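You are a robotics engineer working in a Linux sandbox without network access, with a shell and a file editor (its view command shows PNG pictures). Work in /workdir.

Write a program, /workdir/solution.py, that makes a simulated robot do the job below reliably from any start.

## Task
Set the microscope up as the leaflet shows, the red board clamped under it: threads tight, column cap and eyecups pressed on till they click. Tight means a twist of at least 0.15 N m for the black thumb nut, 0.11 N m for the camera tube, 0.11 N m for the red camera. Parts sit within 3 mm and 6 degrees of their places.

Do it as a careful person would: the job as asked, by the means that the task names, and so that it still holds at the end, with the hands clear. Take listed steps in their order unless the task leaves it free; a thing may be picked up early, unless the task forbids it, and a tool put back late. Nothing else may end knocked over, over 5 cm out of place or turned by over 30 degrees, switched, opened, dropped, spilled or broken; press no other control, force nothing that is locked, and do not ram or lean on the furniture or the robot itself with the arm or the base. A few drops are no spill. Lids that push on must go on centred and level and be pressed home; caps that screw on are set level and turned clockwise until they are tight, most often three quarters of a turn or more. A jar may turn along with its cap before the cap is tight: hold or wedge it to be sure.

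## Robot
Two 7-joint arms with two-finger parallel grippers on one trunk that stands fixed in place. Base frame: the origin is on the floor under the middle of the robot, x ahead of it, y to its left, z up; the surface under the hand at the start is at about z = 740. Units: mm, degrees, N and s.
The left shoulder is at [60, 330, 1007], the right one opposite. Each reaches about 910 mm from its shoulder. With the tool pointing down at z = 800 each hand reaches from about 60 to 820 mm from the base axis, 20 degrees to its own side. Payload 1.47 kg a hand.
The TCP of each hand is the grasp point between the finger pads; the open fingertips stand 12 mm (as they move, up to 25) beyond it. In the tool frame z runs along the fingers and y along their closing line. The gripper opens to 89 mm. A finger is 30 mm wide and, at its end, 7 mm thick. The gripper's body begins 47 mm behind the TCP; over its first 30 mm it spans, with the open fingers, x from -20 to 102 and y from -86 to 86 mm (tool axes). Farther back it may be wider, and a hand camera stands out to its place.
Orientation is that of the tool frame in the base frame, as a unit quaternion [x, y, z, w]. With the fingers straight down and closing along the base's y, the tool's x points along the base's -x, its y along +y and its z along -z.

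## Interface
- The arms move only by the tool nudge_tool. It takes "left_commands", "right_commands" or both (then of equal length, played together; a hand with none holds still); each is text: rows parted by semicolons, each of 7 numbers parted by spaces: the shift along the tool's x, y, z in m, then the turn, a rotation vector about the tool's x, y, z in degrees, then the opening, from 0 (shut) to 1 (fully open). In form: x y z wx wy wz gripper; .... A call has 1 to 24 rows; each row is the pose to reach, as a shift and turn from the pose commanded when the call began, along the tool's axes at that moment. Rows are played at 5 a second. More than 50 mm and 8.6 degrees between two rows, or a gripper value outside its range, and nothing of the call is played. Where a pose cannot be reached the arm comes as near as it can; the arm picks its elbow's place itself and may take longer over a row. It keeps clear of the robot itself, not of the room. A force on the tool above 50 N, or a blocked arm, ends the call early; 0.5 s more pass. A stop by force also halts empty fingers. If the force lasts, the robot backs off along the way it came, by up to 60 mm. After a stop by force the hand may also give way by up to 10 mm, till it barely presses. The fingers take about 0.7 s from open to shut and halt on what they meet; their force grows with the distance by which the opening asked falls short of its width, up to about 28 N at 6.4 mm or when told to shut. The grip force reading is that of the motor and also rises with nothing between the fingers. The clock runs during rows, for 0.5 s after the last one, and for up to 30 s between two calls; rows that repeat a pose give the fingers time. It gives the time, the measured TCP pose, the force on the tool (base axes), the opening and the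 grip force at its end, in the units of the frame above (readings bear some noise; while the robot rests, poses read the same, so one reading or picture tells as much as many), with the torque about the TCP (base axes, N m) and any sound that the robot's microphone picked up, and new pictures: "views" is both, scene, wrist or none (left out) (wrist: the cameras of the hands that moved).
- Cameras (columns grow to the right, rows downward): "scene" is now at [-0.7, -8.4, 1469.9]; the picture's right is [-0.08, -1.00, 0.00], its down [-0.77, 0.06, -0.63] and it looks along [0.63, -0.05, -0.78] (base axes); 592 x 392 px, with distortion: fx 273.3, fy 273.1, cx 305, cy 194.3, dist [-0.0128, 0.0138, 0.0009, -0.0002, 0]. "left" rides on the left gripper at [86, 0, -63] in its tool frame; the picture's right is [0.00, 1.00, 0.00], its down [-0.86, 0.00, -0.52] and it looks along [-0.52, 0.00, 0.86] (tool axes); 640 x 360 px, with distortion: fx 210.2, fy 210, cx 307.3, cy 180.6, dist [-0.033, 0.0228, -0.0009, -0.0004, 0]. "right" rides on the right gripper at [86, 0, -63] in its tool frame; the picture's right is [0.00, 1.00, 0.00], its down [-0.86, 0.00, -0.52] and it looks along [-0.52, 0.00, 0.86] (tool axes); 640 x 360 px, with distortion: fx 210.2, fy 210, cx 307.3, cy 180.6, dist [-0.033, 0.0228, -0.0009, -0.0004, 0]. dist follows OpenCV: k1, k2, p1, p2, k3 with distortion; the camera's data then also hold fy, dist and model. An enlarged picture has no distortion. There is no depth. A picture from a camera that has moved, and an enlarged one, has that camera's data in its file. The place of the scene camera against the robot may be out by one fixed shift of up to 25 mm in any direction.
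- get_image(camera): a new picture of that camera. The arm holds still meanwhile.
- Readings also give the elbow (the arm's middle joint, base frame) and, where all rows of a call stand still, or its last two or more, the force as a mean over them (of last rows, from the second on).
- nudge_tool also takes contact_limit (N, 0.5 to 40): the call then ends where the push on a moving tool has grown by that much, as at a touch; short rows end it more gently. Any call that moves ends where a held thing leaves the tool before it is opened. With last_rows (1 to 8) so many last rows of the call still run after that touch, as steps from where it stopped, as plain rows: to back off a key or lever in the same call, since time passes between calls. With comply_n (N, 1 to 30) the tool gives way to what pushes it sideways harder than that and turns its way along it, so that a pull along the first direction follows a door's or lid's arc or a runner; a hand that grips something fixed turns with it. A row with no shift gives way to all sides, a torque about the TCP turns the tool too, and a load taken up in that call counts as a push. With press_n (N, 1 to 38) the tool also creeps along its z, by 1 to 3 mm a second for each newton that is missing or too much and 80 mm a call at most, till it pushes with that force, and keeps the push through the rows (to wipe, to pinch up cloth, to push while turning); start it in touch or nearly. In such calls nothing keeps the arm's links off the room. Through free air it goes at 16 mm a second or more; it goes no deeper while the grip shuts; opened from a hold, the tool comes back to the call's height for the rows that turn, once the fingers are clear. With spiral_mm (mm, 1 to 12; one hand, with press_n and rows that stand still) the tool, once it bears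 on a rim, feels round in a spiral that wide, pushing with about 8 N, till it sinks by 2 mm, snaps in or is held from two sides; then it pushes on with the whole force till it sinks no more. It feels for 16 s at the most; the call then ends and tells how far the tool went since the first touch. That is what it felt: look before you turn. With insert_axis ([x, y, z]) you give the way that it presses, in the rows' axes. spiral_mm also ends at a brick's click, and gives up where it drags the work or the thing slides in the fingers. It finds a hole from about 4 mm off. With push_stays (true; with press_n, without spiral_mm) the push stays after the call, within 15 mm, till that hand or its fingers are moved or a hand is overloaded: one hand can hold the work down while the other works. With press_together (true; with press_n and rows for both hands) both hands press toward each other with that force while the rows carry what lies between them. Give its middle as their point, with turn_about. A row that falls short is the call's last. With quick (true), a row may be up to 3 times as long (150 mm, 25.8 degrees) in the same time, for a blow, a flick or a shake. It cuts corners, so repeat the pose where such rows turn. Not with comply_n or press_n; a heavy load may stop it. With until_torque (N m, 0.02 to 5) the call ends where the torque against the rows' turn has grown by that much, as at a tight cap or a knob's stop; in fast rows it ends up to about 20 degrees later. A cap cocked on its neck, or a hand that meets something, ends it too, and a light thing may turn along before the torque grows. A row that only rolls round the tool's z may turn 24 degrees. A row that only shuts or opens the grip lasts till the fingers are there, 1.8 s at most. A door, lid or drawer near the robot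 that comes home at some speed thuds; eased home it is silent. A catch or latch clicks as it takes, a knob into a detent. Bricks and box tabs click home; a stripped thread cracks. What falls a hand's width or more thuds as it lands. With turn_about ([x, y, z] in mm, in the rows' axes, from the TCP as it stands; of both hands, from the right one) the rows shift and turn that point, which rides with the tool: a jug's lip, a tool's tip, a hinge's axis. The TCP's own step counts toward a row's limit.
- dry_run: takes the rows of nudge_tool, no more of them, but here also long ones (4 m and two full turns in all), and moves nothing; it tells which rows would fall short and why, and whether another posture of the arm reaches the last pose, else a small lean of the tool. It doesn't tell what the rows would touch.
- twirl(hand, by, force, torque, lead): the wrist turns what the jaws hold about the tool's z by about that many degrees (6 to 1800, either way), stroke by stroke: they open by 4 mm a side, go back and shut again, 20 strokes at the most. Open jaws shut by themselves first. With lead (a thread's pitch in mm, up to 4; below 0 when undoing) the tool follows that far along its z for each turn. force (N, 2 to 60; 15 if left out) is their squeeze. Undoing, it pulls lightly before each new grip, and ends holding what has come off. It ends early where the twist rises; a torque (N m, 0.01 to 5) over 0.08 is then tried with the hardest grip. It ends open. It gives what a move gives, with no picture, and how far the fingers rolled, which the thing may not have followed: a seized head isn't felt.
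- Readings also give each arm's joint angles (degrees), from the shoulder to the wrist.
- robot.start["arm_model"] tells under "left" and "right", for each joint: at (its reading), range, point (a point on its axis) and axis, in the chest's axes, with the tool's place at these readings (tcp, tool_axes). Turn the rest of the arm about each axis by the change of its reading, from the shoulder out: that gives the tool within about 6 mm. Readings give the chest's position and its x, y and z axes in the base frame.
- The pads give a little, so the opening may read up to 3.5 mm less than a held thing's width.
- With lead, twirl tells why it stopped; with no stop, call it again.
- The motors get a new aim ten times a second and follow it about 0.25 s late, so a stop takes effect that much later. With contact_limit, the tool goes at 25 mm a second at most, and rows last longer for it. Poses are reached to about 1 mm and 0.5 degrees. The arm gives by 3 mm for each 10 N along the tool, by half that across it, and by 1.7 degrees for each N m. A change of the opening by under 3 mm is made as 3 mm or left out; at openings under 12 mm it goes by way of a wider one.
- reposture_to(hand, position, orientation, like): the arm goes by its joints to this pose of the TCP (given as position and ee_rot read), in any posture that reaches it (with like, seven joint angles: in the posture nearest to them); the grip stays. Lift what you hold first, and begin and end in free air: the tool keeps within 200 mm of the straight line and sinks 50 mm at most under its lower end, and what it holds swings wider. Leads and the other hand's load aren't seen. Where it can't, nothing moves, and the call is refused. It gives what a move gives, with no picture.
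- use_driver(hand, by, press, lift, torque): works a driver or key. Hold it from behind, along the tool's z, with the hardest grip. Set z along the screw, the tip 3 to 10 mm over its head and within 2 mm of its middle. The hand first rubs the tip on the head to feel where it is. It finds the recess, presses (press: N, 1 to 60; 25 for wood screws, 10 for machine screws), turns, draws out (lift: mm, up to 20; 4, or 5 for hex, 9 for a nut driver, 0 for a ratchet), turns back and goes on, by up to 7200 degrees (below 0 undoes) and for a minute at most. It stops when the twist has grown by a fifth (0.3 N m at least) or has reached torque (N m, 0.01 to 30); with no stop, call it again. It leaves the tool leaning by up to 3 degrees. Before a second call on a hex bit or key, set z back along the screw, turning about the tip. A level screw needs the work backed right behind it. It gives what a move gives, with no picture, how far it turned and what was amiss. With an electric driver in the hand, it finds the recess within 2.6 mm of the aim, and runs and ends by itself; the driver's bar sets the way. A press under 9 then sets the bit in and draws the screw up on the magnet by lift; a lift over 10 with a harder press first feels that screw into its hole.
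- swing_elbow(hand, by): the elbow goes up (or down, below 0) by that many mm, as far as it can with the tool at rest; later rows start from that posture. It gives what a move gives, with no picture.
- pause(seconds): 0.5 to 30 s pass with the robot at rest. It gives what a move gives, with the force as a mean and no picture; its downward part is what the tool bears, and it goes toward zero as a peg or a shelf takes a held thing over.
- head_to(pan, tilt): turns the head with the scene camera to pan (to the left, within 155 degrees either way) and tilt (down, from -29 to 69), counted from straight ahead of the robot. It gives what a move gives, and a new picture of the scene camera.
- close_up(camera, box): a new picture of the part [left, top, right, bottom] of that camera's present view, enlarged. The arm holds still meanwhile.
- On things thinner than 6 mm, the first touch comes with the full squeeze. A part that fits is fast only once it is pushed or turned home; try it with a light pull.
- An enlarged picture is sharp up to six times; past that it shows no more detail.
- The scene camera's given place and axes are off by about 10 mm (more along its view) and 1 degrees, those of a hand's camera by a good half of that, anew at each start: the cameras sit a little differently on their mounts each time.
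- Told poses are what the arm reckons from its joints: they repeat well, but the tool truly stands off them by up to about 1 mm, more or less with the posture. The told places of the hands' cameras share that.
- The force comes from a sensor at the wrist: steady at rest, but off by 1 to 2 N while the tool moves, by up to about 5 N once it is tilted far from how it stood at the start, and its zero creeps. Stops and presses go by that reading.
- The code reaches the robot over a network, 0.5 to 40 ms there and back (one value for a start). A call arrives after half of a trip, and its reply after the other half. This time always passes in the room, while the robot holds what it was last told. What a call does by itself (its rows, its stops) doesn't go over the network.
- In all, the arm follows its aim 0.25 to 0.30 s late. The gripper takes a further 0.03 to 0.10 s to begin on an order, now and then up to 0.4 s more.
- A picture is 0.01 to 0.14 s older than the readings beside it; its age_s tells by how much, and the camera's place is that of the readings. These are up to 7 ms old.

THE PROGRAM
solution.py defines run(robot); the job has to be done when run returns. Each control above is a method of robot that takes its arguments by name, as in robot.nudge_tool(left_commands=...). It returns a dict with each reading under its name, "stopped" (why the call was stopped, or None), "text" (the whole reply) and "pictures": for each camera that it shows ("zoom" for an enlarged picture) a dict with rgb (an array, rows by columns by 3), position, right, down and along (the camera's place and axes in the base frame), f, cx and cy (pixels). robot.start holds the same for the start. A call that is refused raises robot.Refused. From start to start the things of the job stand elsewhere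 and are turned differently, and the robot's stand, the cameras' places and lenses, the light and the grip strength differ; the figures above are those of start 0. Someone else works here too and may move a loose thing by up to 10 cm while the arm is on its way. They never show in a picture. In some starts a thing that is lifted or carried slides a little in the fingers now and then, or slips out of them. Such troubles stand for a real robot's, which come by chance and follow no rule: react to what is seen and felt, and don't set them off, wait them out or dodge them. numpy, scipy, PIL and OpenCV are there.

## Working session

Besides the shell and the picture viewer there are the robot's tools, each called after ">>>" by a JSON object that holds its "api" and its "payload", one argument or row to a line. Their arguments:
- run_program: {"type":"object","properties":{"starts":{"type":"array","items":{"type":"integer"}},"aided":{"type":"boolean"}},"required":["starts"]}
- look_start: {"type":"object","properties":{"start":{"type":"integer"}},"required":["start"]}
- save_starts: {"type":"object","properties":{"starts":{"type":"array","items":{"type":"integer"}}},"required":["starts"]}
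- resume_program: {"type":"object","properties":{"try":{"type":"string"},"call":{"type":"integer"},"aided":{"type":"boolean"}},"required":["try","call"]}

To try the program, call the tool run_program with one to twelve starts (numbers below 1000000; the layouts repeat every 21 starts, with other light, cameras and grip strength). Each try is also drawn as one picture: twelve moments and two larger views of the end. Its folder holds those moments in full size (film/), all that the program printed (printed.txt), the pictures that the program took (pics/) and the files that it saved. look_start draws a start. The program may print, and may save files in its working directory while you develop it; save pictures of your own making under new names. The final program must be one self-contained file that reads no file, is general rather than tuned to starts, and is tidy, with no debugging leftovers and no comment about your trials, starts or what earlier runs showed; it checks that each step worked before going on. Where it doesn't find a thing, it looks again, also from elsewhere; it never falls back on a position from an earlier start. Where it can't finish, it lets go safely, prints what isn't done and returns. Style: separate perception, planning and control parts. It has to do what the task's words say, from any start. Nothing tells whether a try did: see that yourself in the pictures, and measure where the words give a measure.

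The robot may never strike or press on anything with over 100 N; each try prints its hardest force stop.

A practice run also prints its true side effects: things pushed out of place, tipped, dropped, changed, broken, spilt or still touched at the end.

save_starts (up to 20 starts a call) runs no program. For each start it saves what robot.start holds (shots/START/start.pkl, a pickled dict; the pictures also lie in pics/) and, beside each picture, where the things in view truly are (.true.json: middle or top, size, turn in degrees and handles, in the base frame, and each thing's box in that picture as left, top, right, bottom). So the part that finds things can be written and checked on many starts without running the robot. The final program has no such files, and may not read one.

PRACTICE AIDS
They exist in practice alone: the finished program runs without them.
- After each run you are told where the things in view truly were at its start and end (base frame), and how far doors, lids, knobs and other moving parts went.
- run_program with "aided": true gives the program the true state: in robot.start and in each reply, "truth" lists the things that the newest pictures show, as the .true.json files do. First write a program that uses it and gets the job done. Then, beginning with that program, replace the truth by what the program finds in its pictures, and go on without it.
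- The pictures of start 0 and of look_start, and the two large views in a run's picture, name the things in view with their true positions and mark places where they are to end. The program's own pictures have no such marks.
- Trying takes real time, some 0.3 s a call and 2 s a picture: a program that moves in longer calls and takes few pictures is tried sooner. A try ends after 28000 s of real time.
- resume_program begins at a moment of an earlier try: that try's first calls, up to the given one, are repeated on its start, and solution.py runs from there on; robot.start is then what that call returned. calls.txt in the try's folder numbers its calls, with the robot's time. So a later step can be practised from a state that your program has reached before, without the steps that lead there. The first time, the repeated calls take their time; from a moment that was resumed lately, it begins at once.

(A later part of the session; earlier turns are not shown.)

>>> {"api": "run_program", "payload": {
  "starts": [0,1,2,3,4,5,8,9]
}}

```text
start 0: the program ran to its end; ended at 2253 s after 1142 calls; force stops 0; side effects: none; picture: runs/018_start0/film.png
truly, at the start (base frame, mm): blue board holder middle [656.0, -306.0, 757.0], turned -91.0 degrees; red logic board middle [552.0, -295.0, 755.0], turned -90.0 degrees; toe clamp middle [552.0, -375.0, 757.0], turned -90.0 degrees; toe clamp middle [552.0, -442.0, 757.0], turned -90.0 degrees; height sleeve middle [465.0, 262.0, 795.0], turned 3.0 degrees; focus arm middle [771.0, 369.0, 774.0], turned 81.0 degrees; zoom body middle [820.0, 143.0, 794.0], turned -128.0 degrees; binocular head middle [458.0, 147.0, 785.0], turned 8.0 degrees; eyepiece middle [463.0, 372.0, 764.0], turned 115.0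 degrees; eyepiece middle [453.0, -24.0, 764.0], turned 3.0 degrees; spot lamp middle [700.0, -414.0, 787.0], turned -12.0 degrees; spot lamp middle [781.0, -247.0, 787.0], turned -15.0 degrees; black thumb nut middle [814.0, -65.0, 746.0], turned -76.0 degrees; black thumb nut middle [498.0, -590.0, 746.0], turned 148.0 degrees; column cap middle [426.0, -233.0, 748.0], turned -29.0 degrees; rubber eyecup middle [578.0, -616.0, 747.0], turned 32.0 degrees
truly, at the end (base frame, mm): blue board holder middle [599.0, -93.0, 777.0], turned -89.0 degrees; red logic board middle [599.0, -94.0, 776.0], turned -89.0 degrees; toe clamp middle [598.0, -50.0, 780.0], turned 88.0 degrees; toe clamp middle [599.0, -136.0, 780.0], turned 94.0 degrees; height sleeve middle [696.0, -91.0, 825.0], turned -89.0 degrees; focus arm middle [642.0, -92.0, 909.0], turned -89.0 degrees; zoom body middle [607.0, -93.0, 915.0], turned -89.0 degrees; binocular head middle [585.0, -93.0, 993.0], turned -89.0 degrees; eyepiece middle [544.0, -62.0, 1034.0], turned 78.0 degrees; eyepiece middle [546.0, -126.0, 1034.0], turned -39.0 degrees; spot lamp middle [700.0, -414.0, 787.0], turned -12.0 degrees; spot lamp middle [781.0, -247.0, 787.0], turned -15.0 degrees; black thumb nut middle [599.0, -49.0, 797.0], turned -72.0 degrees; black thumb nut middle [600.0, -137.0, 791.0], turned -6.0 degrees; column cap middle [696.0, -90.0, 953.0], turned -179.0 degrees; rubber eyecup middle [532.0, -127.0, 1055.0], turned 93.0 degrees
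177 right nut: the fingers did not get hold of it
373 sleeve: it does not sit in its place
512 zoom: it slipped out of the fingers
548 zoom: it is not where it was
671 left eyecup: it is not in the fingers
714 left eyecup: it is not in the fingers
778 left eyecup: it does not sit in its place
863 right eyecup: it is not in the fingers
905 right eyecup: it is not in the fingers
1103 camera: the arm did not get there
1142 Stopped: the arm did not get there.
1142 Not done: camera; left lamp; right lamp; left eyecup: no click was heard; tube: may not be tight
1142 calls 1142 placed 16 real 2763s

start 1: the program ran to its end; ended at 1539 s after 794 calls; force stops 0; side effects: none; picture: runs/018_start1/film.png
truly, at the start (base frame, mm): blue board holder middle [643.0, -396.0, 757.0], turned 98.0 degrees; red logic board middle [542.0, -252.0, 755.0], turned -91.0 degrees; toe clamp middle [541.0, -332.0, 757.0], turned -91.0 degrees; toe clamp middle [540.0, -399.0, 757.0], turned -91.0 degrees; height sleeve middle [895.0, 180.0, 795.0], turned 159.0 degrees; focus arm middle [706.0, 392.0, 777.0], turned 71.0 degrees; zoom body middle [694.0, 234.0, 794.0], turned 2.0 degrees; binocular head middle [472.0, 65.0, 785.0], turned 0.0 degrees; eyepiece middle [479.0, 453.0, 764.0], turned 7.0 degrees; eyepiece middle [649.0, 147.0, 764.0], turned -34.0 degrees; spot lamp middle [683.0, -535.0, 787.0], turned 14.0 degrees; spot lamp middle [725.0, -294.0, 787.0], turned -32.0 degrees; black thumb nut middle [453.0, -28.0, 746.0], turned -55.0 degrees; black thumb nut middle [631.0, -208.0, 746.0], turned 43.0 degrees; column cap middle [501.0, -113.0, 748.0], turned -153.0 degrees; rubber eyecup middle [467.0, -255.0, 753.0], turned 91.0 degrees
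truly, at the end (base frame, mm): blue board holder middle [602.0, -40.0, 777.0], turned 90.0 degrees; red logic board middle [602.0, -40.0, 776.0], turned -91.0 degrees; toe clamp middle [603.0, 3.0, 780.0], turned -91.0 degrees; toe clamp middle [603.0, -83.0, 780.0], turned 84.0 degrees; height sleeve middle [699.0, -40.0, 825.0], turned -180.0 degrees; focus arm middle [645.0, -40.0, 909.0], turned -90.0 degrees; zoom body middle [609.0, -39.0, 915.0], turned -89.0 degrees; binocular head middle [588.0, -40.0, 993.0], turned -89.0 degrees; eyepiece middle [479.0, 453.0, 764.0], turned 7.0 degrees; eyepiece middle [649.0, 147.0, 764.0], turned -34.0 degrees; spot lamp middle [683.0, -535.0, 787.0], turned 14.0 degrees; spot lamp middle [725.0, -294.0, 787.0], turned -32.0 degrees; black thumb nut middle [602.0, 4.0, 791.0], turned -70.0 degrees; black thumb nut middle [602.0, -84.0, 791.0], turned 69.0 degrees; column cap middle [699.0, -40.0, 953.0], turned 180.0 degrees; rubber eyecup middle [467.0, -255.0, 753.0], turned 91.0 degrees
521 head: it does not sit in its place
576 head: it does not sit in its place
629 head: it does not sit in its place
682 head: it does not sit in its place
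737 head: it does not sit in its place
790 head: it does not sit in its place
794 Stopped: it does not sit in its place.
794 Not done: head; left eyepiece; right eyepiece; left eyecup; right eyecup; tube; camera; left lamp; right lamp
794 calls 794 placed 10 real 1911s

start 2: the program ran to its end; ended at 2024 s after 990 calls; force stops 0; side effects: none; picture: runs/018_start2/film.png
truly, at the start (base frame, mm): blue board holder middle [674.0, -278.0, 757.0], turned -94.0 degrees; red logic board middle [551.0, -235.0, 755.0], turned -86.0 degrees; toe clamp middle [556.0, -315.0, 757.0], turned -86.0 degrees; toe clamp middle [561.0, -382.0, 757.0], turned -86.0 degrees; height sleeve middle [778.0, 52.0, 795.0], turned -73.0 degrees; focus arm middle [805.0, 246.0, 778.0], turned -13.0 degrees; zoom body middle [565.0, 347.0, 794.0], turned 59.0 degrees; binocular head middle [461.0, 166.0, 791.0], turned 91.0 degrees; eyepiece middle [719.0, 421.0, 764.0], turned -67.0 degrees; eyepiece middle [486.0, 84.0, 764.0], turned -172.0 degrees; spot lamp middle [661.0, -416.0, 787.0], turned 69.0 degrees; spot lamp middle [833.0, -246.0, 787.0], turned -89.0 degrees; black thumb nut middle [508.0, -527.0, 746.0], turned 90.0 degrees; black thumb nut middle [477.0, -5.0, 746.0], turned -38.0 degrees; column cap middle [438.0, -294.0, 752.0], turned 0.0 degrees; rubber eyecup middle [452.0, -124.0, 747.0], turned -32.0 degrees
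truly, at the end (base frame, mm): blue board holder middle [603.0, -40.0, 777.0], turned -90.0 degrees; red logic board middle [603.0, -39.0, 776.0], turned -90.0 degrees; toe clamp middle [602.0, 4.0, 780.0], turned -91.0 degrees; toe clamp middle [603.0, -83.0, 780.0], turned -96.0 degrees; height sleeve middle [699.0, -40.0, 825.0], turned 0.0 degrees; focus arm middle [645.0, -40.0, 909.0], turned -90.0 degrees; zoom body middle [607.0, -34.0, 915.0], turned -37.0 degrees; binocular head middle [591.0, -32.0, 993.0], turned -126.0 degrees; eyepiece middle [463.0, -62.0, 755.0], turned -56.0 degrees; eyepiece middle [541.0, -34.0, 1033.0], turned 161.0 degrees; spot lamp middle [515.0, -74.0, 753.0], turned -62.0 degrees; spot lamp middle [833.0, -246.0, 787.0], turned -89.0 degrees; black thumb nut middle [602.0, -84.0, 791.0], turned -90.0 degrees; black thumb nut middle [603.0, 4.0, 791.0], turned 27.0 degrees; column cap middle [699.0, -40.0, 953.0], turned -180.0 degrees; rubber eyecup middle [441.0, -72.0, 757.0], turned -63.0 degrees
576 head: it does not sit in its place
696 left eyecup: it does not sit in its place
774 left eyecup: it does not sit in its place
855 left eyecup: it does not sit in its place
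890 left eyecup: it is not where it was
933 left eyecup: the microscope is not where it was
982 left eyecup: the microscope is not where it was
990 Stopped: the microscope is not where it was.
990 Not done: left eyecup; right eyecup; tube; camera; left lamp; right lamp
990 calls 990 placed 13 real 2629s

start 3: the program ran to its end; ended at 2904 s after 1445 calls; force stops 0; side effects: none; picture: runs/018_start3/film.png
truly, at the start (base frame, mm): blue board holder middle [664.0, -289.0, 757.0], turned 93.0 degrees; red logic board middle [543.0, -279.0, 755.0], turned -91.0 degrees; toe clamp middle [542.0, -359.0, 757.0], turned -91.0 degrees; toe clamp middle [541.0, -426.0, 757.0], turned -91.0 degrees; height sleeve middle [829.0, -50.0, 795.0], turned -96.0 degrees; focus arm middle [767.0, 360.0, 776.0], turned -154.0 degrees; zoom body middle [807.0, 111.0, 794.0], turned -121.0 degrees; binocular head middle [582.0, 142.0, 791.0], turned -90.0 degrees; eyepiece middle [527.0, 351.0, 764.0], turned 125.0 degrees; eyepiece middle [466.0, 31.0, 764.0], turned 20.0 degrees; spot lamp middle [625.0, -517.0, 787.0], turned 112.0 degrees; spot lamp middle [689.0, -449.0, 787.0], turned 176.0 degrees; black thumb nut middle [748.0, -421.0, 746.0], turned -15.0 degrees; black thumb nut middle [776.0, -151.0, 746.0], turned 100.0 degrees; column cap middle [489.0, -458.0, 754.0], turned -56.0 degrees; rubber eyecup middle [767.0, -275.0, 747.0], turned 138.0 degrees
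truly, at the end (base frame, mm): blue board holder middle [602.0, -90.0, 777.0], turned 90.0 degrees; red logic board middle [603.0, -90.0, 776.0], turned -91.0 degrees; toe clamp middle [602.0, -47.0, 780.0], turned 89.0 degrees; toe clamp middle [603.0, -133.0, 780.0], turned -96.0 degrees; height sleeve middle [699.0, -89.0, 825.0], turned -90.0 degrees; focus arm middle [645.0, -90.0, 909.0], turned -90.0 degrees; zoom body middle [610.0, -90.0, 915.0], turned -90.0 degrees; binocular head middle [589.0, -89.0, 993.0], turned -90.0 degrees; eyepiece middle [550.0, -58.0, 1034.0], turned -115.0 degrees; eyepiece middle [549.0, -119.0, 1033.0], turned 10.0 degrees; spot lamp middle [625.0, -517.0, 787.0], turned 112.0 degrees; spot lamp middle [689.0, -449.0, 787.0], turned 176.0 degrees; black thumb nut middle [602.0, -134.0, 791.0], turned 150.0 degrees; black thumb nut middle [603.0, -46.0, 791.0], turned 139.0 degrees; column cap middle [699.0, -90.0, 953.0], turned 1.0 degrees; rubber eyecup middle [600.0, 236.0, 757.0], turned -45.0 degrees
501 cap: it does not sit in its place
544 cap: it does not come free
587 cap: it has slid too far in the fingers
637 cap: it has slid too far in the fingers
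806 left eyecup: it is not in the fingers
870 left eyecup: it does not sit in its place
955 right eyecup: it is not in the fingers
1000 right eyecup: it is not in the fingers
1043 right eyecup: it is not in the fingers
1086 right eyecup: it is not in the fingers
1179 tube: the arm did not get there
1229 tube: the arm did not get there
1279 tube: the arm did not get there
1332 tube: the arm did not get there
1383 tube: the arm did not get there
1434 tube: the arm did not get there
1445 Stopped: the arm did not get there.
1445 Not done: tube; camera; left lamp; right lamp; left eyecup: no click was heard; right eyecup: no click was heard
1445 calls 1445 placed 15 real 3351s

start 4: the program ran to its end; ended at 1869 s after 906 calls; force stops 0; side effects: ms cup0 on the floor; picture: runs/018_start4/film.png
truly, at the start (base frame, mm): blue board holder middle [829.0, -121.0, 757.0], turned 76.0 degrees; red logic board middle [552.0, -345.0, 755.0], turned -90.0 degrees; toe clamp middle [552.0, -425.0, 757.0], turned -90.0 degrees; toe clamp middle [552.0, -492.0, 757.0], turned -90.0 degrees; height sleeve middle [839.0, 51.0, 795.0], turned 84.0 degrees; focus arm middle [679.0, 296.0, 776.0], turned -70.0 degrees; zoom body middle [658.0, 96.0, 794.0], turned 144.0 degrees; binocular head middle [470.0, 234.0, 785.0], turned 5.0 degrees; eyepiece middle [530.0, 367.0, 764.0], turned -53.0 degrees; eyepiece middle [494.0, -143.0, 764.0], turned 101.0 degrees; spot lamp middle [630.0, -304.0, 787.0], turned -46.0 degrees; spot lamp middle [676.0, -464.0, 787.0], turned 81.0 degrees; black thumb nut middle [450.0, -648.0, 746.0], turned -46.0 degrees; black thumb nut middle [743.0, -295.0, 746.0], turned -150.0 degrees; column cap middle [744.0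, -534.0, 748.0], turned 57.0 degrees; rubber eyecup middle [490.0, -513.0, 753.0], turned -69.0 degrees
truly, at the end (base frame, mm): blue board holder middle [603.0, -139.0, 777.0], turned 90.0 degrees; red logic board middle [603.0, -139.0, 776.0], turned -90.0 degrees; toe clamp middle [603.0, -96.0, 780.0], turned 90.0 degrees; toe clamp middle [604.0, -182.0, 780.0], turned 85.0 degrees; height sleeve middle [699.0, -140.0, 825.0], turned 90.0 degrees; focus arm middle [645.0, -140.0, 909.0], turned -90.0 degrees; zoom body middle [599.0, -145.0, 915.0], turned 135.0 degrees; binocular head middle [593.0, -131.0, 993.0], turned -135.0 degrees; eyepiece middle [514.0, -32.0, 755.0], turned -7.0 degrees; eyepiece middle [543.0, -125.0, 1033.0], turned -120.0 degrees; spot lamp middle [630.0, -304.0, 787.0], turned -46.0 degrees; spot lamp middle [676.0, -464.0, 787.0], turned 81.0 degrees; black thumb nut middle [603.0, -183.0, 791.0], turned 134.0 degrees; black thumb nut middle [603.0, -95.0, 791.0], turned 143.0 degrees; column cap middle [699.0, -140.0, 953.0], turned 89.0 degrees; rubber eyecup middle [419.0, 337.0, 7.0], turned -3.0 degrees
595 left eyecup: it does not sit in its place
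672 left eyecup: it does not sit in its place
752 left eyecup: it does not sit in its place
787 left eyecup: it is not where it was
863 left eyecup: it does not sit in its place
902 left eyecup: the fingers met something
906 Stopped: the fingers met something.
906 Not done: left eyecup; right eyecup; tube; camera; left lamp; right lamp
906 calls 906 placed 13 real 2481s

start 5: the program ran to its end; ended at 1787 s after 1021 calls; force stops 3, the hardest at 50 N; side effects: none; picture: runs/018_start5/film.png
truly, at the start (base frame, mm): blue board holder middle [725.0, -346.0, 757.0], turned 0.0 degrees; red logic board middle [552.0, -145.0, 755.0], turned -90.0 degrees; toe clamp middle [552.0, -225.0, 757.0], turned -90.0 degrees; toe clamp middle [552.0, -292.0, 757.0], turned -90.0 degrees; height sleeve middle [892.0, 304.0, 795.0], turned -135.0 degrees; focus arm middle [825.0, 484.0, 776.0], turned -122.0 degrees; zoom body middle [708.0, 327.0, 794.0], turned 105.0 degrees; binocular head middle [538.0, 270.0, 791.0], turned -18.0 degrees; eyepiece middle [411.0, 343.0, 764.0], turned 30.0 degrees; eyepiece middle [448.0, 455.0, 764.0], turned -108.0 degrees; spot lamp middle [664.0, -179.0, 787.0], turned 174.0 degrees; spot lamp middle [726.0, -268.0, 787.0], turned 81.0 degrees; black thumb nut middle [442.0, -358.0, 750.0], turned 27.0 degrees; black thumb nut middle [844.0, -24.0, 746.0], turned -34.0 degrees; column cap middle [416.0, -309.0, 748.0], turned 176.0 degrees; rubber eyecup middle [438.0, -19.0, 747.0], turned 168.0 degrees
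truly, at the end (base frame, mm): blue board holder middle [602.0, 60.0, 777.0], turned 90.0 degrees; red logic board middle [603.0, 60.0, 776.0], turned -90.0 degrees; toe clamp middle [603.0, 105.0, 780.0], turned -87.0 degrees; toe clamp middle [603.0, 17.0, 780.0], turned -96.0 degrees; height sleeve middle [699.0, 60.0, 825.0], turned -90.0 degrees; focus arm middle [645.0, 60.0, 909.0], turned -90.0 degrees; zoom body middle [610.0, 60.0, 915.0], turned -90.0 degrees; binocular head middle [588.0, 60.0, 993.0], turned -89.0 degrees; eyepiece middle [549.0, 28.0, 1033.0], turned 164.0 degrees; eyepiece middle [549.0, 90.0, 1033.0], turned -62.0 degrees; spot lamp middle [472.0, 75.0, 787.0], turned 0.0 degrees; spot lamp middle [726.0, -268.0, 787.0], turned 81.0 degrees; black thumb nut middle [602.0, 16.0, 796.0], turned 38.0 degrees; black thumb nut middle [602.0, 104.0, 791.0], turned -13.0 degrees; column cap middle [699.0, 60.0, 953.0], turned 0.0 degrees; rubber eyecup middle [536.0, 90.0, 1055.0], turned -153.0 degrees
668 head: it does not sit in its place
823 tube: the fingers met something
861 tube: the fingers met something
901 tube: the fingers met something
939 tube: the fingers met something
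977 tube: the fingers met something
1017 tube: the fingers met something
1021 Stopped: the fingers met something.
1021 Not done: tube; camera; left lamp; right lamp; right nut: may not be tight
1021 calls 1021 placed 15 real 2116s

start 8: the program ran to its end; ended at 412 s after 215 calls; force stops 0; side effects: none; picture: runs/018_start8/film.png
truly, at the start (base frame, mm): blue board holder middle [682.0, -283.0, 757.0], turned 106.0 degrees; red logic board middle [563.0, -238.0, 755.0], turned -93.0 degrees; toe clamp middle [559.0, -318.0, 757.0], turned -93.0 degrees; toe clamp middle [556.0, -385.0, 757.0], turned -93.0 degrees; height sleeve middle [646.0, 176.0, 795.0], turned -30.0 degrees; focus arm middle [552.0, 363.0, 776.0], turned 85.0 degrees; zoom body middle [879.0, 27.0, 794.0], turned -51.0 degrees; binocular head middle [819.0, 166.0, 785.0], turned 118.0 degrees; eyepiece middle [492.0, 57.0, 764.0], turned -37.0 degrees; eyepiece middle [447.0, 279.0, 764.0], turned 157.0 degrees; spot lamp middle [783.0, -326.0, 787.0], turned 37.0 degrees; spot lamp middle [793.0, -232.0, 787.0], turned 18.0 degrees; black thumb nut middle [498.0, 0.0, 746.0], turned 97.0 degrees; black thumb nut middle [489.0, -402.0, 752.0], turned -105.0 degrees; column cap middle [766.0, -430.0, 748.0], turned 0.0 degrees; rubber eyecup middle [434.0, -140.0, 747.0], turned -4.0 degrees
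truly, at the end (base frame, mm): blue board holder middle [602.0, -40.0, 777.0], turned 90.0 degrees; red logic board middle [567.0, -142.0, 762.0], turned -81.0 degrees; toe clamp middle [559.0, -318.0, 757.0], turned -93.0 degrees; toe clamp middle [556.0, -385.0, 757.0], turned -93.0 degrees; height sleeve middle [646.0, 176.0, 795.0], turned -30.0 degrees; focus arm middle [552.0, 363.0, 776.0], turned 85.0 degrees; zoom body middle [879.0, 27.0, 794.0], turned -51.0 degrees; binocular head middle [819.0, 166.0, 785.0], turned 118.0 degrees; eyepiece middle [492.0, 57.0, 764.0], turned -37.0 degrees; eyepiece middle [447.0, 279.0, 764.0], turned 157.0 degrees; spot lamp middle [783.0, -326.0, 787.0], turned 37.0 degrees; spot lamp middle [793.0, -232.0, 787.0], turned 18.0 degrees; black thumb nut middle [498.0, 0.0, 746.0], turned 97.0 degrees; black thumb nut middle [489.0, -402.0, 752.0], turned -105.0 degrees; column cap middle [766.0, -430.0, 748.0], turned 0.0 degrees; rubber eyecup middle [434.0, -140.0, 747.0], turned -4.0 degrees
63 board: it slipped out of the fingers
101 board: it is not found, or no hand can take it
129 board: it is not found, or no hand can take it
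157 board: it is not found, or no hand can take it
187 board: it is not found, or no hand can take it
215 board: it is not found, or no hand can take it
215 Stopped: it is not found, or no hand can take it.
215 Not done: board; left clamp; right clamp; left nut; right nut; sleeve; arm; cap; zoom; head; left eyepiece; right eyepiece; left eyecup; right eyecup; tube; camera; left lamp; right lamp
215 calls 215 placed 1 real 494s

start 9: the program ran to its end; ended at 1553 s after 733 calls; force stops 0; side effects: none; picture: runs/018_start9/film.png
truly, at the start (base frame, mm): blue board holder middle [674.0, -164.0, 757.0], turned -96.0 degrees; red logic board middle [568.0, -135.0, 755.0], turned -93.0 degrees; toe clamp middle [564.0, -215.0, 757.0], turned -93.0 degrees; toe clamp middle [560.0, -282.0, 757.0], turned -93.0 degrees; height sleeve middle [482.0, 142.0, 795.0], turned 39.0 degrees; focus arm middle [750.0, 493.0, 777.0], turned -74.0 degrees; zoom body middle [873.0, 117.0, 794.0], turned -62.0 degrees; binocular head middle [766.0, 269.0, 785.0], turned 145.0 degrees; eyepiece middle [638.0, 314.0, 764.0], turned -17.0 degrees; eyepiece middle [505.0, 428.0, 764.0], turned -155.0 degrees; spot lamp middle [825.0, -56.0, 787.0], turned -114.0 degrees; spot lamp middle [759.0, -120.0, 787.0], turned -138.0 degrees; black thumb nut middle [669.0, -316.0, 746.0], turned 92.0 degrees; black thumb nut middle [714.0, -281.0, 746.0], turned -86.0 degrees; column cap middle [449.0, -109.0, 752.0], turned 143.0 degrees; rubber eyecup middle [513.0, -440.0, 747.0], turned -84.0 degrees
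truly, at the end (base frame, mm): blue board holder middle [602.0, 61.0, 777.0], turned -90.0 degrees; red logic board middle [603.0, 61.0, 776.0], turned -90.0 degrees; toe clamp middle [603.0, 104.0, 780.0], turned -91.0 degrees; toe clamp middle [603.0, 18.0, 780.0], turned 85.0 degrees; height sleeve middle [699.0, 60.0, 825.0], turned 179.0 degrees; focus arm middle [750.0, 493.0, 777.0], turned -74.0 degrees; zoom body middle [873.0, 117.0, 794.0], turned -62.0 degrees; binocular head middle [766.0, 269.0, 785.0], turned 145.0 degrees; eyepiece middle [638.0, 314.0, 764.0], turned -17.0 degrees; eyepiece middle [505.0, 428.0, 764.0], turned -155.0 degrees; spot lamp middle [825.0, -56.0, 787.0], turned -114.0 degrees; spot lamp middle [759.0, -120.0, 787.0], turned -138.0 degrees; black thumb nut middle [602.0, 17.0, 791.0], turned -179.0 degrees; black thumb nut middle [602.0, 105.0, 791.0], turned -64.0 degrees; column cap middle [449.0, -109.0, 752.0], turned 143.0 degrees; rubber eyecup middle [513.0, -440.0, 747.0], turned -84.0 degrees
449 sleeve: it does not sit in its place
509 sleeve: it does not sit in its place
569 sleeve: it does not sit in its place
607 sleeve: it is not where it was
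669 sleeve: it does not sit in its place
729 sleeve: it does not sit in its place
733 Stopped: it does not sit in its place.
733 Not done: sleeve; arm; cap; zoom; head; left eyepiece; right eyepiece; left eyecup; right eyecup; tube; camera; left lamp; right lamp
733 calls 733 placed 6 real 1991s
```

```bash
cd /workdir; ls; ls dev; wc -l src/*; ls -d runs/* tries/* 2>/dev/null | tail -20
```

```text
dev
pics
runs
shots
solution.py
src
start0
CF.pkl
J.pkl
M5.pkl
M6.pkl
MF.pkl
build.py
c1.py
c2.py
c3.py
c4.py
c5.py
d1.py
d2.py
d3.py
det
e1.py
e2.py
e3.py
e4.py
e5.py
e6.py
e7.py
ed.py
f1.py
g1.py
harness.py
lc.sh
lg.sh
lib.py
m1.py
m2.py
m3.py
m4.py
m5.py
m6.py
mfit.py
mk.sh
mock.py
mont.py
o1.py
p1.py
p2.py
par.json
pm.py
rp.py
s1.py
sh.py
shm.py
show.py
src_ctx5
sv.py
sv2.py
t.py
tr.py
why.py
x1.py
xcore.py
   289 src/10_geometry.py
   203 src/20_parts.py
   232 src/30_views.py
   363 src/40_search.py
   149 src/45_scene.py
   652 src/50_plan.py
   227 src/60_control.py
   314 src/70_job.py
  2429 total
runs/011_start1
runs/012_start0
runs/013_start0
runs/013_start1
runs/014_start0
runs/014_start1
runs/015_start1
runs/016_start1
runs/017_start0
runs/017_start1
runs/017_start8
runs/017_start9
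runs/018_start0
runs/018_start1
runs/018_start2
runs/018_start3
runs/018_start4
runs/018_start5
runs/018_start8
runs/018_start9
```

```bash
cd /workdir; cat src/60_control.py
```

```text
# =====================================================================================
# Control: one hand, with its camera and its senses
# =====================================================================================

class Trouble(Exception):
    """Something went otherwise than planned."""


class Slip(Trouble):
    """The fingers have lost what they held."""


def surroundings(body, margin):
    """Points round the body, as far as the margin from it."""
    points = carry(body.frame, body.shape.hull)
    return np.vstack([points + margin * side * axis for side in SIDES for axis in (X, Y, Z)])


class Hand:
    """The aim is where the tool would be without a load; the rows of a call count from there."""

    MOST_ROWS, SWING, GIVE = 24, 7.0, np.array([0.15, 0.15, 0.3])
    POSTURE = [-112, 44, 127, 116, -34, 94, -110]

    def __init__(self, robot, limb):
        self.robot, self.limb, self.name = robot, limb, limb.name
        self.read(robot.start)
        self.camera = Camera(robot.start['pictures'][self.name], self.frame)
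        self.aim, self.opening, self.clicked = self.frame, WIDEST, False
        self.load = self.held = None

    def read(self, reply):
        def reading(name):
            return np.array(reply[f'{self.name}_{name}'], float)
        self.frame = pose(reading('position'), Rotation.from_quat(reading('ee_rot')).as_matrix())
        self.force, self.torque, self.width = reading('wrist_force'), reading('ft_torque'), float(reading('grip_width'))
        self.stopped, self.text = reply['stopped'], reply['text']

    def nudge(self, frames, **options):
        twists = [twist_of(inverse(self.aim) @ frame) / (1000, 1000, 1000, 1, 1, 1) for frame in frames]
        rows = ';'.join(' '.join(f'{value:.5f}' for value in (*twist, self.opening / WIDEST)) for twist in twists)
        try:
            self.read(self.robot.nudge_tool(**{f'{self.name}_commands': rows}, **options))
        except self.robot.Refused as refusal:
            raise Trouble(f'a move was refused: {refusal}') from None
        heard = self.text.partition('heard:')[2].partition('\n')[0]
        self.clicked |= 'snap' in heard or 'click' in heard
        if self.load:
            self.load.frame = self.frame @ self.held
            if self.width < 1.5 or 'left the tool' in self.text:
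                self.aim, self.load = self.frame, None
                raise Slip('it slipped out of the fingers')

    def play(self, frames, loaded=False, **options):
        """Sends the tool through the frames; tells whether it got to the last without a stop."""
        while len(frames):
            frames = [*self.steps(self.aim, frames[0], 48, 8.5), *frames[1:]]
            part, frames = frames[:self.MOST_ROWS], frames[self.MOST_ROWS:]
            self.nudge(part, **options)
            distance, angle = gap(part[-1], self.frame)
            if self.stopped or 'press_n' in options or distance > (15 if loaded else 2) or angle > 3:
                self.aim = self.frame
            else:
                self.aim = part[-1] if loaded else blend(part[-1], self.frame, 0.5)
            if self.stopped or distance > 15:
                return False
        return True

    @staticmethod
    def steps(start, end, stride, swing=SWING):
        distance, angle = gap(start, end)
        count = int(max(distance / stride, angle / swing)) + 1
        return [blend(start, end, (k + 1) / count) for k in range(count)]

    def glide(self, target, stride=30.0, **options):
        return self.play(self.steps(self.aim, target, stride), **options)

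    def travel(self, target, bodies):
        """Takes the tool, with what it holds, to the target round the bodies."""
        balls = hand_balls(round(max(self.opening, self.width)), 12)
        if self.load:
            balls = np.vstack([balls, shape_balls(self.load.shape, self.held)])
        states = find_way(self.limb, self.aim, target, balls, [body for body in bodies if body is not self.load])
        if states is None:
            raise Trouble('there is no free way')
        legs = [self.limb.between(*ends, 30 if self.load else 40, self.SWING)[1:] for ends in zip(states, states[1:])]
        if not self.play(np.concatenate(legs)):
            raise Trouble('the arm did not get there')

    def take_posture(self):
        """Puts the elbow up and out, where the hand stands."""
        with suppress(self.robot.Refused):
            self.read(self.robot.reposture_to(
                hand=self.name, position=self.aim[:3, 3].tolist(), like=self.POSTURE,
                orientation=Rotation.from_matrix(self.aim[:3, :3]).as_quat().tolist()))
            self.aim = self.frame

    def set_opening(self, opening):
        self.opening, self.load = float(np.clip(opening, 0, WIDEST)), None
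        self.play([self.aim], loaded=True)

    def push(self, direction, newtons, rows, **options):
        """Creeps along the direction till the tool pushes with this force."""
        self.play([self.aim] * rows, press_n=newtons, insert_axis=(direction @ self.aim[:3, :3]).tolist(), **options)

    def bend(self, free):
        """How far the arm is bent by the force that has come on top of the free one."""
        return self.aim[:3, :3] @ (self.GIVE * ((self.force - free) @ self.aim[:3, :3]))

    def relax(self, free):
        """Gives way till the tool no longer pushes."""
        for _ in range(3):
            if np.linalg.norm(self.force - free) > 4:
                self.play([moved(self.aim, self.bend(free))] * 3, loaded=True)
        self.aim = self.frame

    def moment_about(self, frame):
        """The torque (N m) on the tool about the frame's z."""
        return (self.torque + np.cross(self.frame[:3, 3] - frame[:3, 3], self.force) / 1000) @ frame[:3, 2]

    def view(self, box):
        picture = self.robot.close_up(camera=self.name, box=[int(round(side)) for side in box])['pictures']['zoom']
        return View(picture, self.camera, self.width)

    def view_of(self, points):
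        return self.view(self.camera.box_round(carry(inverse(self.frame), points)))


# =====================================================================================
# Control: moves that go by feel
# =====================================================================================

def lower(hand, target, axis, guided, beyond=3.5):
    """Lowers the tool along the axis till it bears, slowly where it may touch; gives its height over the target."""
    heights = sorted({*np.arange(guided + 3, guided - 4, -1.2), *np.linspace(guided - 4, 3, 8 * (guided > 12)),
                      *np.arange(min(3, guided - 4), -beyond, -1.0)}, reverse=True)
    hand.glide(moved(target, axis * (guided + 5)), stride=12)
    hand.play([moved(target, axis * height) for height in heights], contact_limit=5)
    return (hand.frame - target)[:3, 3] @ axis


def insert(hand, target, axis, step, free):
    """Takes the held thing down its guide, feeling round where it sticks; tells whether it got as far as it can go."""
    enough = 3.5 if not (step.twist or step.press) else min(step.guided + 2, 9.5)
    left = lower(hand, target, axis, step.guided, 3.5 if step.drop else 5)
    for _ in range(4 * (step.guided > 3)):
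        if left < enough - 1:
            break
        bend = hand.bend(free)
        hand.glide(moved(hand.aim, bend - axis * (bend @ axis)))
        hand.push(-axis, 10, 3, spiral_mm=4)
        hand.relax(free)
        before, left = left, (hand.frame - target)[:3, 3] @ axis
        if left > before - 1.5:
            break
    return left < enough


def press(hand, target, axis):
    """Presses with the fingertips at the target, harder and harder, till something clicks."""
    free = hand.force
    lower(hand, target, axis, 9)
    for newtons in (14, 26, 38):
        if not hand.clicked:
            hand.push(-axis, newtons, 10)
    hand.relax(free)
    hand.glide(moved(target, 30 * axis), stride=10)


class Screwing:
    """Runs a held thing down its thread stroke by stroke, and tightens it in small turns."""

    NUDGE, SLACK = 3.0, 0.04

    def __init__(self, hand, step, opening, free):
        self.hand, self.step, self.opening, self.free = hand, step, opening, free
        self.thing, self.tool, self.width = hand.load, inverse(hand.held), hand.width
        self.start, self.angle = hand.aim @ hand.held, 0.0
        self.idle, self.twists = hand.moment_about(self.start), []

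    def turn_to(self, angle, **options):
        angles = np.linspace(self.angle, angle, int(abs(angle - self.angle) / 8.2) + 2)[1:]
        done = self.hand.play([self.start @ turn(Z, -each) @ self.tool for each in angles], loaded=True, **options)
        self.angle = angle if done else -twist_of(inverse(self.start) @ self.hand.aim @ inverse(self.tool))[5]
        return done

    def centre(self):
        """Shifts the axis to where the fingers feel it."""
        across = self.hand.bend(self.free) @ self.start[:3, :3] * (1, 1, 0)
        self.start = self.start @ pose(0.7 * across.clip(-1, 1))

    def regrip(self):
        hand = self.hand
        hand.set_opening(self.opening)
        self.start = self.start @ shift(z=-self.step.lead * self.angle / 360)
        self.turn_to(0)
        self.idle, self.free = hand.moment_about(self.start), hand.force
        hand.set_opening(0)
        if abs(hand.width - self.width) > 4:
            raise Slip('it is no longer on its thread')
        self.centre()

    def finished(self):
        """Whether the twist is well over what is asked, or has stopped growing as the fingers slip."""
        peak = max(self.twists, default=0)
        return peak > 1.45 * self.step.twist or 0.7 * self.step.twist < peak < max(self.twists[:-14], default=0) + 0.005

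    def run(self):
        """Gives the greatest twist (N m) that was reached."""
        strokes, careful = int(360 / STROKE * (self.step.guided / self.step.lead + 2)), 0
        while strokes and not self.finished():
            if self.angle > STROKE - 1:
                self.regrip()
                strokes, careful = strokes - 1, careful and 5
            if careful:
                self.turn_to(min(self.angle + self.NUDGE, STROKE))
            elif not self.turn_to(STROKE, until_torque=0.07):
                careful, strokes = 6, max(strokes - 1, 0)
            twist = self.hand.moment_about(self.start) - self.idle
            self.twists += [twist] * (careful > 0)
            careful = 5 if abs(twist) > self.SLACK else max(careful - 1, 0)
            if not careful:
                self.centre()
        self.thing.frame = self.start @ turn(Z, -self.angle)
        return max(self.twists, default=0)
```

```bash
cd /workdir; cat src/70_job.py
```

```text
# =====================================================================================
# Control: the job
# =====================================================================================

SURVEY_BOX, FINGER_BOXES = (125, 0, 489, 205), ((70, 195, 300, 324), (315, 195, 545, 324))


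class Job:
    def __init__(self, robot):
        self.hands = {name: Hand(robot, Limb(name, (60, 330 * side, 1007))) for name, side in zip(('left', 'right'), SIDES)}
        self.scene = Scene()
        self.planner = Planner([hand.limb for hand in self.hands.values()], self.scene)
        self.leg, self.surveys, self.doubts = None, 0, []

    # ----- looking

    def go_home(self, hand):
        if gap(hand.frame, hand.limb.home)[0] > 20:
            hand.travel(hand.limb.home, self.scene.things)
            hand.take_posture()

    def survey_views(self, boxes=()):
        """Pictures of the whole table, each time from other places, and of the boxes in each hand's first view."""
        views, extras = [], []
        for hand in self.hands.values():
            hand.opening = WIDEST
            for index, frame in enumerate(self.planner.survey_frames(hand.limb, self.surveys)):
                with suppress(Trouble):
                    hand.travel(frame, self.scene.things)
                extras += [hand.view(box) for box in boxes if index == 0]
                views.append(hand.view(SURVEY_BOX))
            self.go_home(hand)
        self.surveys += 1
        return views, extras

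    def wanted(self):
        return [KINDS[step.kind] for step in self.planner.open_steps()]

    def first_survey(self):
        for hand in self.hands.values():
            self.go_home(hand)
        views = []
        for _ in SURVEY_PATTERNS:
            more, finger_views = self.survey_views(() if self.scene.placed else FINGER_BOXES)
            views += more
            if not self.scene.placed:
                self.scene.find_fixtures(views, finger_views)
            if self.scene.placed and (self.scene.find_loose(self.wanted(), views) or self.surveys > 1):
                return
        raise Trouble('the base is not found')

    def look_at(self, thing, limbs, shunned=None):
        """A close view of the thing from a place of its own, as a list that is empty if there is no such place."""
        limb, frame = self.planner.viewpoint(thing, limbs, shunned)
        if limb is None:
            return []
        hand = self.hands[limb.name]
        hand.opening = WIDEST
        hand.travel(frame, self.scene.things)
        return [hand.view_of(surroundings(thing, 15))]

    def inspect(self, step):
        """Looks closely at the things for a step that have been seen only from afar."""
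        for thing in set(self.planner.things_for(step)) - self.scene.sighted:
            views = self.look_at(thing, self.planner.limbs)
            if views and not self.scene.refit(thing, views):
                self.scene.things.remove(thing)
            for hand in self.hands.values():
                self.go_home(hand)

    def sight(self, hand, mouth=None, parent=None):
        """Looks how the held thing sits in the fingers and, if there is one, where the mouth of its seat is."""
        def square(reach):
            return carry(mouth, [(x * reach, y * reach, 0) for x, y in CORNERS]) if parent else np.zeros((0, 3))

        thing = hand.load
        view = hand.view_of(np.vstack([surroundings(thing, 6), square(20)]))
        thing.frame = view.tool @ hand.held
        if not self.scene.refit_held(thing, view) and thing.kind.soft:
            raise Slip('it is not in the fingers')
        hand.held = inverse(view.tool) @ thing.frame
        if parent:
            views = [view, hand.view_of(square(130))]
            if not self.scene.refit_stand(views):
                raise Trouble('the microscope is not where it was')
            if parent != 'base':
                self.scene.refit_placed([self.scene.placed[name] for name in family(parent) if name in self.scene.placed],
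                                        views, (0.8, 0.3))

    def check(self, hand, thing, step):
        """Looks, if need be from two places, whether the thing sits on its seat."""
        seat = self.scene.placed[step.parent].frame @ step.seat
        if step.twist:
            seat = seat @ turn(Z, heading(thing.frame[:3, 0] @ seat[:3, :3]))
        felt, views = level_with(thing.frame, seat), [hand.view_of(surroundings(thing, 15))]
        for play in ((1.5, 0.8), (3, 2.5)):
            thing.frame = felt
            if play[0] > 2:
                views += self.look_at(thing, [hand.limb], views[0].eye)
            support = self.scene.refit_placed([thing], views, play)
            distance, angle = thing.kind.apart(thing.frame, seat)
            if support > Guess.FAIR and distance < 2.6 and angle < 5:
                thing.frame = level_with(thing.frame, seat)
                return
        raise Trouble('it does not sit in its place')

    # ----- handling

    def approach(self, plan, step):
        """Brings a hand close over a thing, looking at it on the way; gives the leg that is to follow."""
        leg, last, views = None, None, []
        for _ in range(5):
            leg = leg or plan(step)
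            if leg is None:
                self.clear_hands()
                self.inspect(step)
                leg = plan(step)
            if leg is None:
                raise Trouble('it is not found, or no hand can take it')
            if last and last.limb is not leg.limb:
                self.go_home(self.hands[last.limb.name])
            hand, thing, views = self.hands[leg.limb.name], leg.thing, views[-1:] * bool(last and last.thing is leg.thing)
            hand.opening, last = WIDEST if leg.pick.station.standoff > 120 else leg.pick.opening, leg
            hand.travel(leg.pick.hover, self.scene.things)
            for back in (None, 65):
                if back:
                    hand.opening = leg.pick.opening
                    hand.glide(leg.pick.tool @ shift(z=-back))
                views.append(hand.view_of(surroundings(thing, 6 if back else 20)))
                if not self.scene.refit(thing, views):
                    self.scene.things.remove(thing)
                    raise Trouble('it is not where it was')
                frame = thing.kind.nearest(thing.frame, leg.pick.frame)
                visit = gap(frame, leg.pick.frame)[0] < 15 and self.planner.rechecked(leg, replace(leg.pick, frame=frame))
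                leg = visit and replace(leg, pick=visit)
                if not leg:
                    break
            else:
                return leg
        raise Trouble('no grasp holds up to a close look')

    def pick(self, hand, leg):
        visit, thing = leg.pick, leg.thing
        hand.opening, near = visit.opening, visit.tool @ shift(z=-4)
        hand.glide(visit.tool @ shift(z=-35))
        if not hand.play(hand.steps(hand.aim, near, 4) + hand.steps(near, visit.tool, 1.5), contact_limit=6):
            raise Trouble('the fingers met something')
        hand.set_opening(leg.grasp.width - 5 if thing.kind.soft else 0)
        if not thing.kind.soft and abs(hand.width - leg.grasp.width) > 5:
            raise Trouble('the fingers did not get hold of it')
        off = twist_of(inverse(hand.frame) @ visit.tool) * (1, 0, 1, 0, 1, 0)
        hand.load, hand.held = thing, frame_of(off) @ inverse(leg.grasp.tool)
        if not hand.glide(visit.lifted, stride=5, contact_limit=18):
            hand.glide(visit.tool, stride=5, contact_limit=18)
            hand.load = None
            raise Trouble('it does not come free')

    def release(self, hand, visit):
        hand.set_opening(visit.opening)
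        hand.glide(hand.aim @ shift(z=-min(visit.station.standoff, 100)), stride=15)

    def put_down(self, hand, visit):
        thing = hand.load
        hand.travel(visit.lifted, self.scene.things)
        self.sight(hand)
        lower(hand, visit.frame @ inverse(hand.held), unit(visit.station.way_out), 8, 5)
        thing.frame = visit.frame
        self.release(hand, visit)

    def seat(self, hand, leg):
        """Brings the held thing onto its seat, as far as it goes without force; gives the force on the free tool."""
        visit, step = leg.put, leg.put.station.step
        parent = self.scene.placed[step.parent]
        place = inverse(parent.frame) @ visit.frame
        hand.travel(visit.lifted, self.scene.things)
        for _ in range(3):
            self.sight(hand, parent.frame @ place @ shift(z=step.guided), step.parent)
            frame, grasp, free = parent.frame @ place, replace(leg.grasp, tool=inverse(hand.held)), hand.force
            slid = np.greater(gap(grasp.tool, leg.grasp.tool), (4, 5)).any()
            if slid and not self.planner.rechecked(replace(leg, grasp=grasp), replace(visit, frame=frame)):
                raise Trouble('it has slid too far in the fingers')
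            target, axis = frame @ grasp.tool, frame[:3, 2]
            if insert(hand, target, axis, step, free):
                return free
            hand.glide(moved(hand.aim, axis * (step.guided + 25 - (hand.aim - target)[:3, 3] @ axis)), stride=8)
        raise Trouble('it does not go in')

    def install(self, hand, leg):
        thing, visit, step = leg.thing, leg.put, leg.put.station.step
        hand.clicked, doubt = False, None
        free = self.seat(hand, leg)
        if step.twist and Screwing(hand, step, visit.opening, free).run() < step.twist:
            doubt = f'{step.name}: may not be tight'
        if step.press:
            hand.push(-visit.frame[:3, 2], 8, 5)
        if not step.twist:
            hand.relax(free - 5 * visit.frame[:3, 2] * (step.drop > 0))
        self.release(hand, visit)
        for _ in range(2 * bool(step.press)):
            if not hand.clicked:
                self.press_home(hand, thing, step)
        if step.press and not hand.clicked:
            doubt = f'{step.name}: no click was heard'
        self.check(hand, thing, step)
        self.scene.placed[step.name] = thing
        self.doubts += [doubt] * bool(doubt)

    def press_home(self, hand, thing, step):
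        seat = self.scene.placed[step.parent].frame @ step.seat
        thing.frame = level_with(thing.frame, seat)
        target = self.planner.pressing_frame(hand.limb, thing, step.press, hand.frame)
        if target is None:
            raise Trouble('there is no room to press it')
        hand.opening = step.press
        hand.travel(moved(target, 30 * seat[:3, 2]), self.scene.things)
        press(hand, target, seat[:3, 2])
        hand.opening = 60
        hand.glide(hand.aim @ shift(z=-30))

    def move(self, plan, step):
        """Does the leg that the plan gives, and brings the hand home."""
        self.leg = leg = self.approach(plan, step)
        hand = self.hands[leg.limb.name]
        try:
            self.pick(hand, leg)
            if leg.put.station.step:
                self.install(hand, leg)
            else:
                self.put_down(hand, leg.put)
        except Slip:
            self.lose(hand, leg)
            raise
        self.go_home(hand)

    # ----- troubles

    def lose(self, hand, leg):
        """Forgets where a thing that has slipped is, unless it can only have gone down its guide."""
        thing, step, hand.load = leg.thing, leg.put.station.step, None
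        off = carry(inverse(leg.put.frame), thing.frame[:3, 3])
        if step and np.hypot(*off[:2]) < 5 and off[2] < step.guided:
            thing.frame = leg.put.frame @ shift(z=-step.drop)
        elif thing in self.scene.things:
            self.scene.things.remove(thing)

    def clear(self, hand):
        """Puts back what the hand holds, and brings it home."""
        for _ in range(3):
            try:
                if hand.load:
                    self.put_down(hand, self.leg.pick)
                elif gap(hand.frame, hand.limb.home)[0] > 20:
                    hand.set_opening(hand.width + 9)
                    hand.glide(hand.aim @ shift(z=-50), stride=10, contact_limit=15)
                return self.go_home(hand)
            except Slip:
                self.lose(hand, self.leg)
            except Trouble:
                hand.glide(moved(hand.aim, 40 * Z), stride=10, contact_limit=15)

    def clear_hands(self):
        for hand in self.hands.values():
            self.clear(hand)

    def persist(self, action, step, tries):
        """Tries an action for a step; after each trouble clears the hands and looks over the table anew."""
        for left in reversed(range(tries)):
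            try:
                return action(step)
            except Trouble as trouble:
                print(f'{step.name}: {trouble}')
                self.clear_hands()
                if not left:
                    raise
                views, _ = self.survey_views()
                self.scene.refit_stand(views)
                self.scene.find_loose(self.wanted(), views)

    # ----- the steps

    def fetch_early(self, step):
        if self.planner.early_leg(step):
            self.move(self.planner.early_leg, step)

    def set_up(self, step):
        for _ in range(6):
            if step.name not in self.scene.placed:
                self.move(self.planner.next_leg, step)
        if step.name not in self.scene.placed:
            raise Trouble('it does not get to its seat')

    def do(self, step):
        urgent = self.planner.open_steps()[1:] if step.kind == 'arm' else []
        for _ in range(2):
            urgent = [later for later in urgent if self.planner.is_urgent(later)]
            for later in urgent[::-1]:
                with suppress(Trouble):
                    self.persist(self.fetch_early, later, 3)
            urgent = [later for later in urgent if not self.scene.sighted & set(self.planner.things_for(later)[:1])]
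        self.persist(self.set_up, step, 6)


def run(robot):
    job = Job(robot)
    try:
        job.first_survey()
        for step in STEPS:
            job.do(step)
    except Trouble as trouble:
        print(f'Stopped: {trouble}.')
    undone = [step.name for step in job.planner.open_steps()] + job.doubts
    print('Not done: ' + '; '.join(undone) if undone else 'The microscope is set up.')
```

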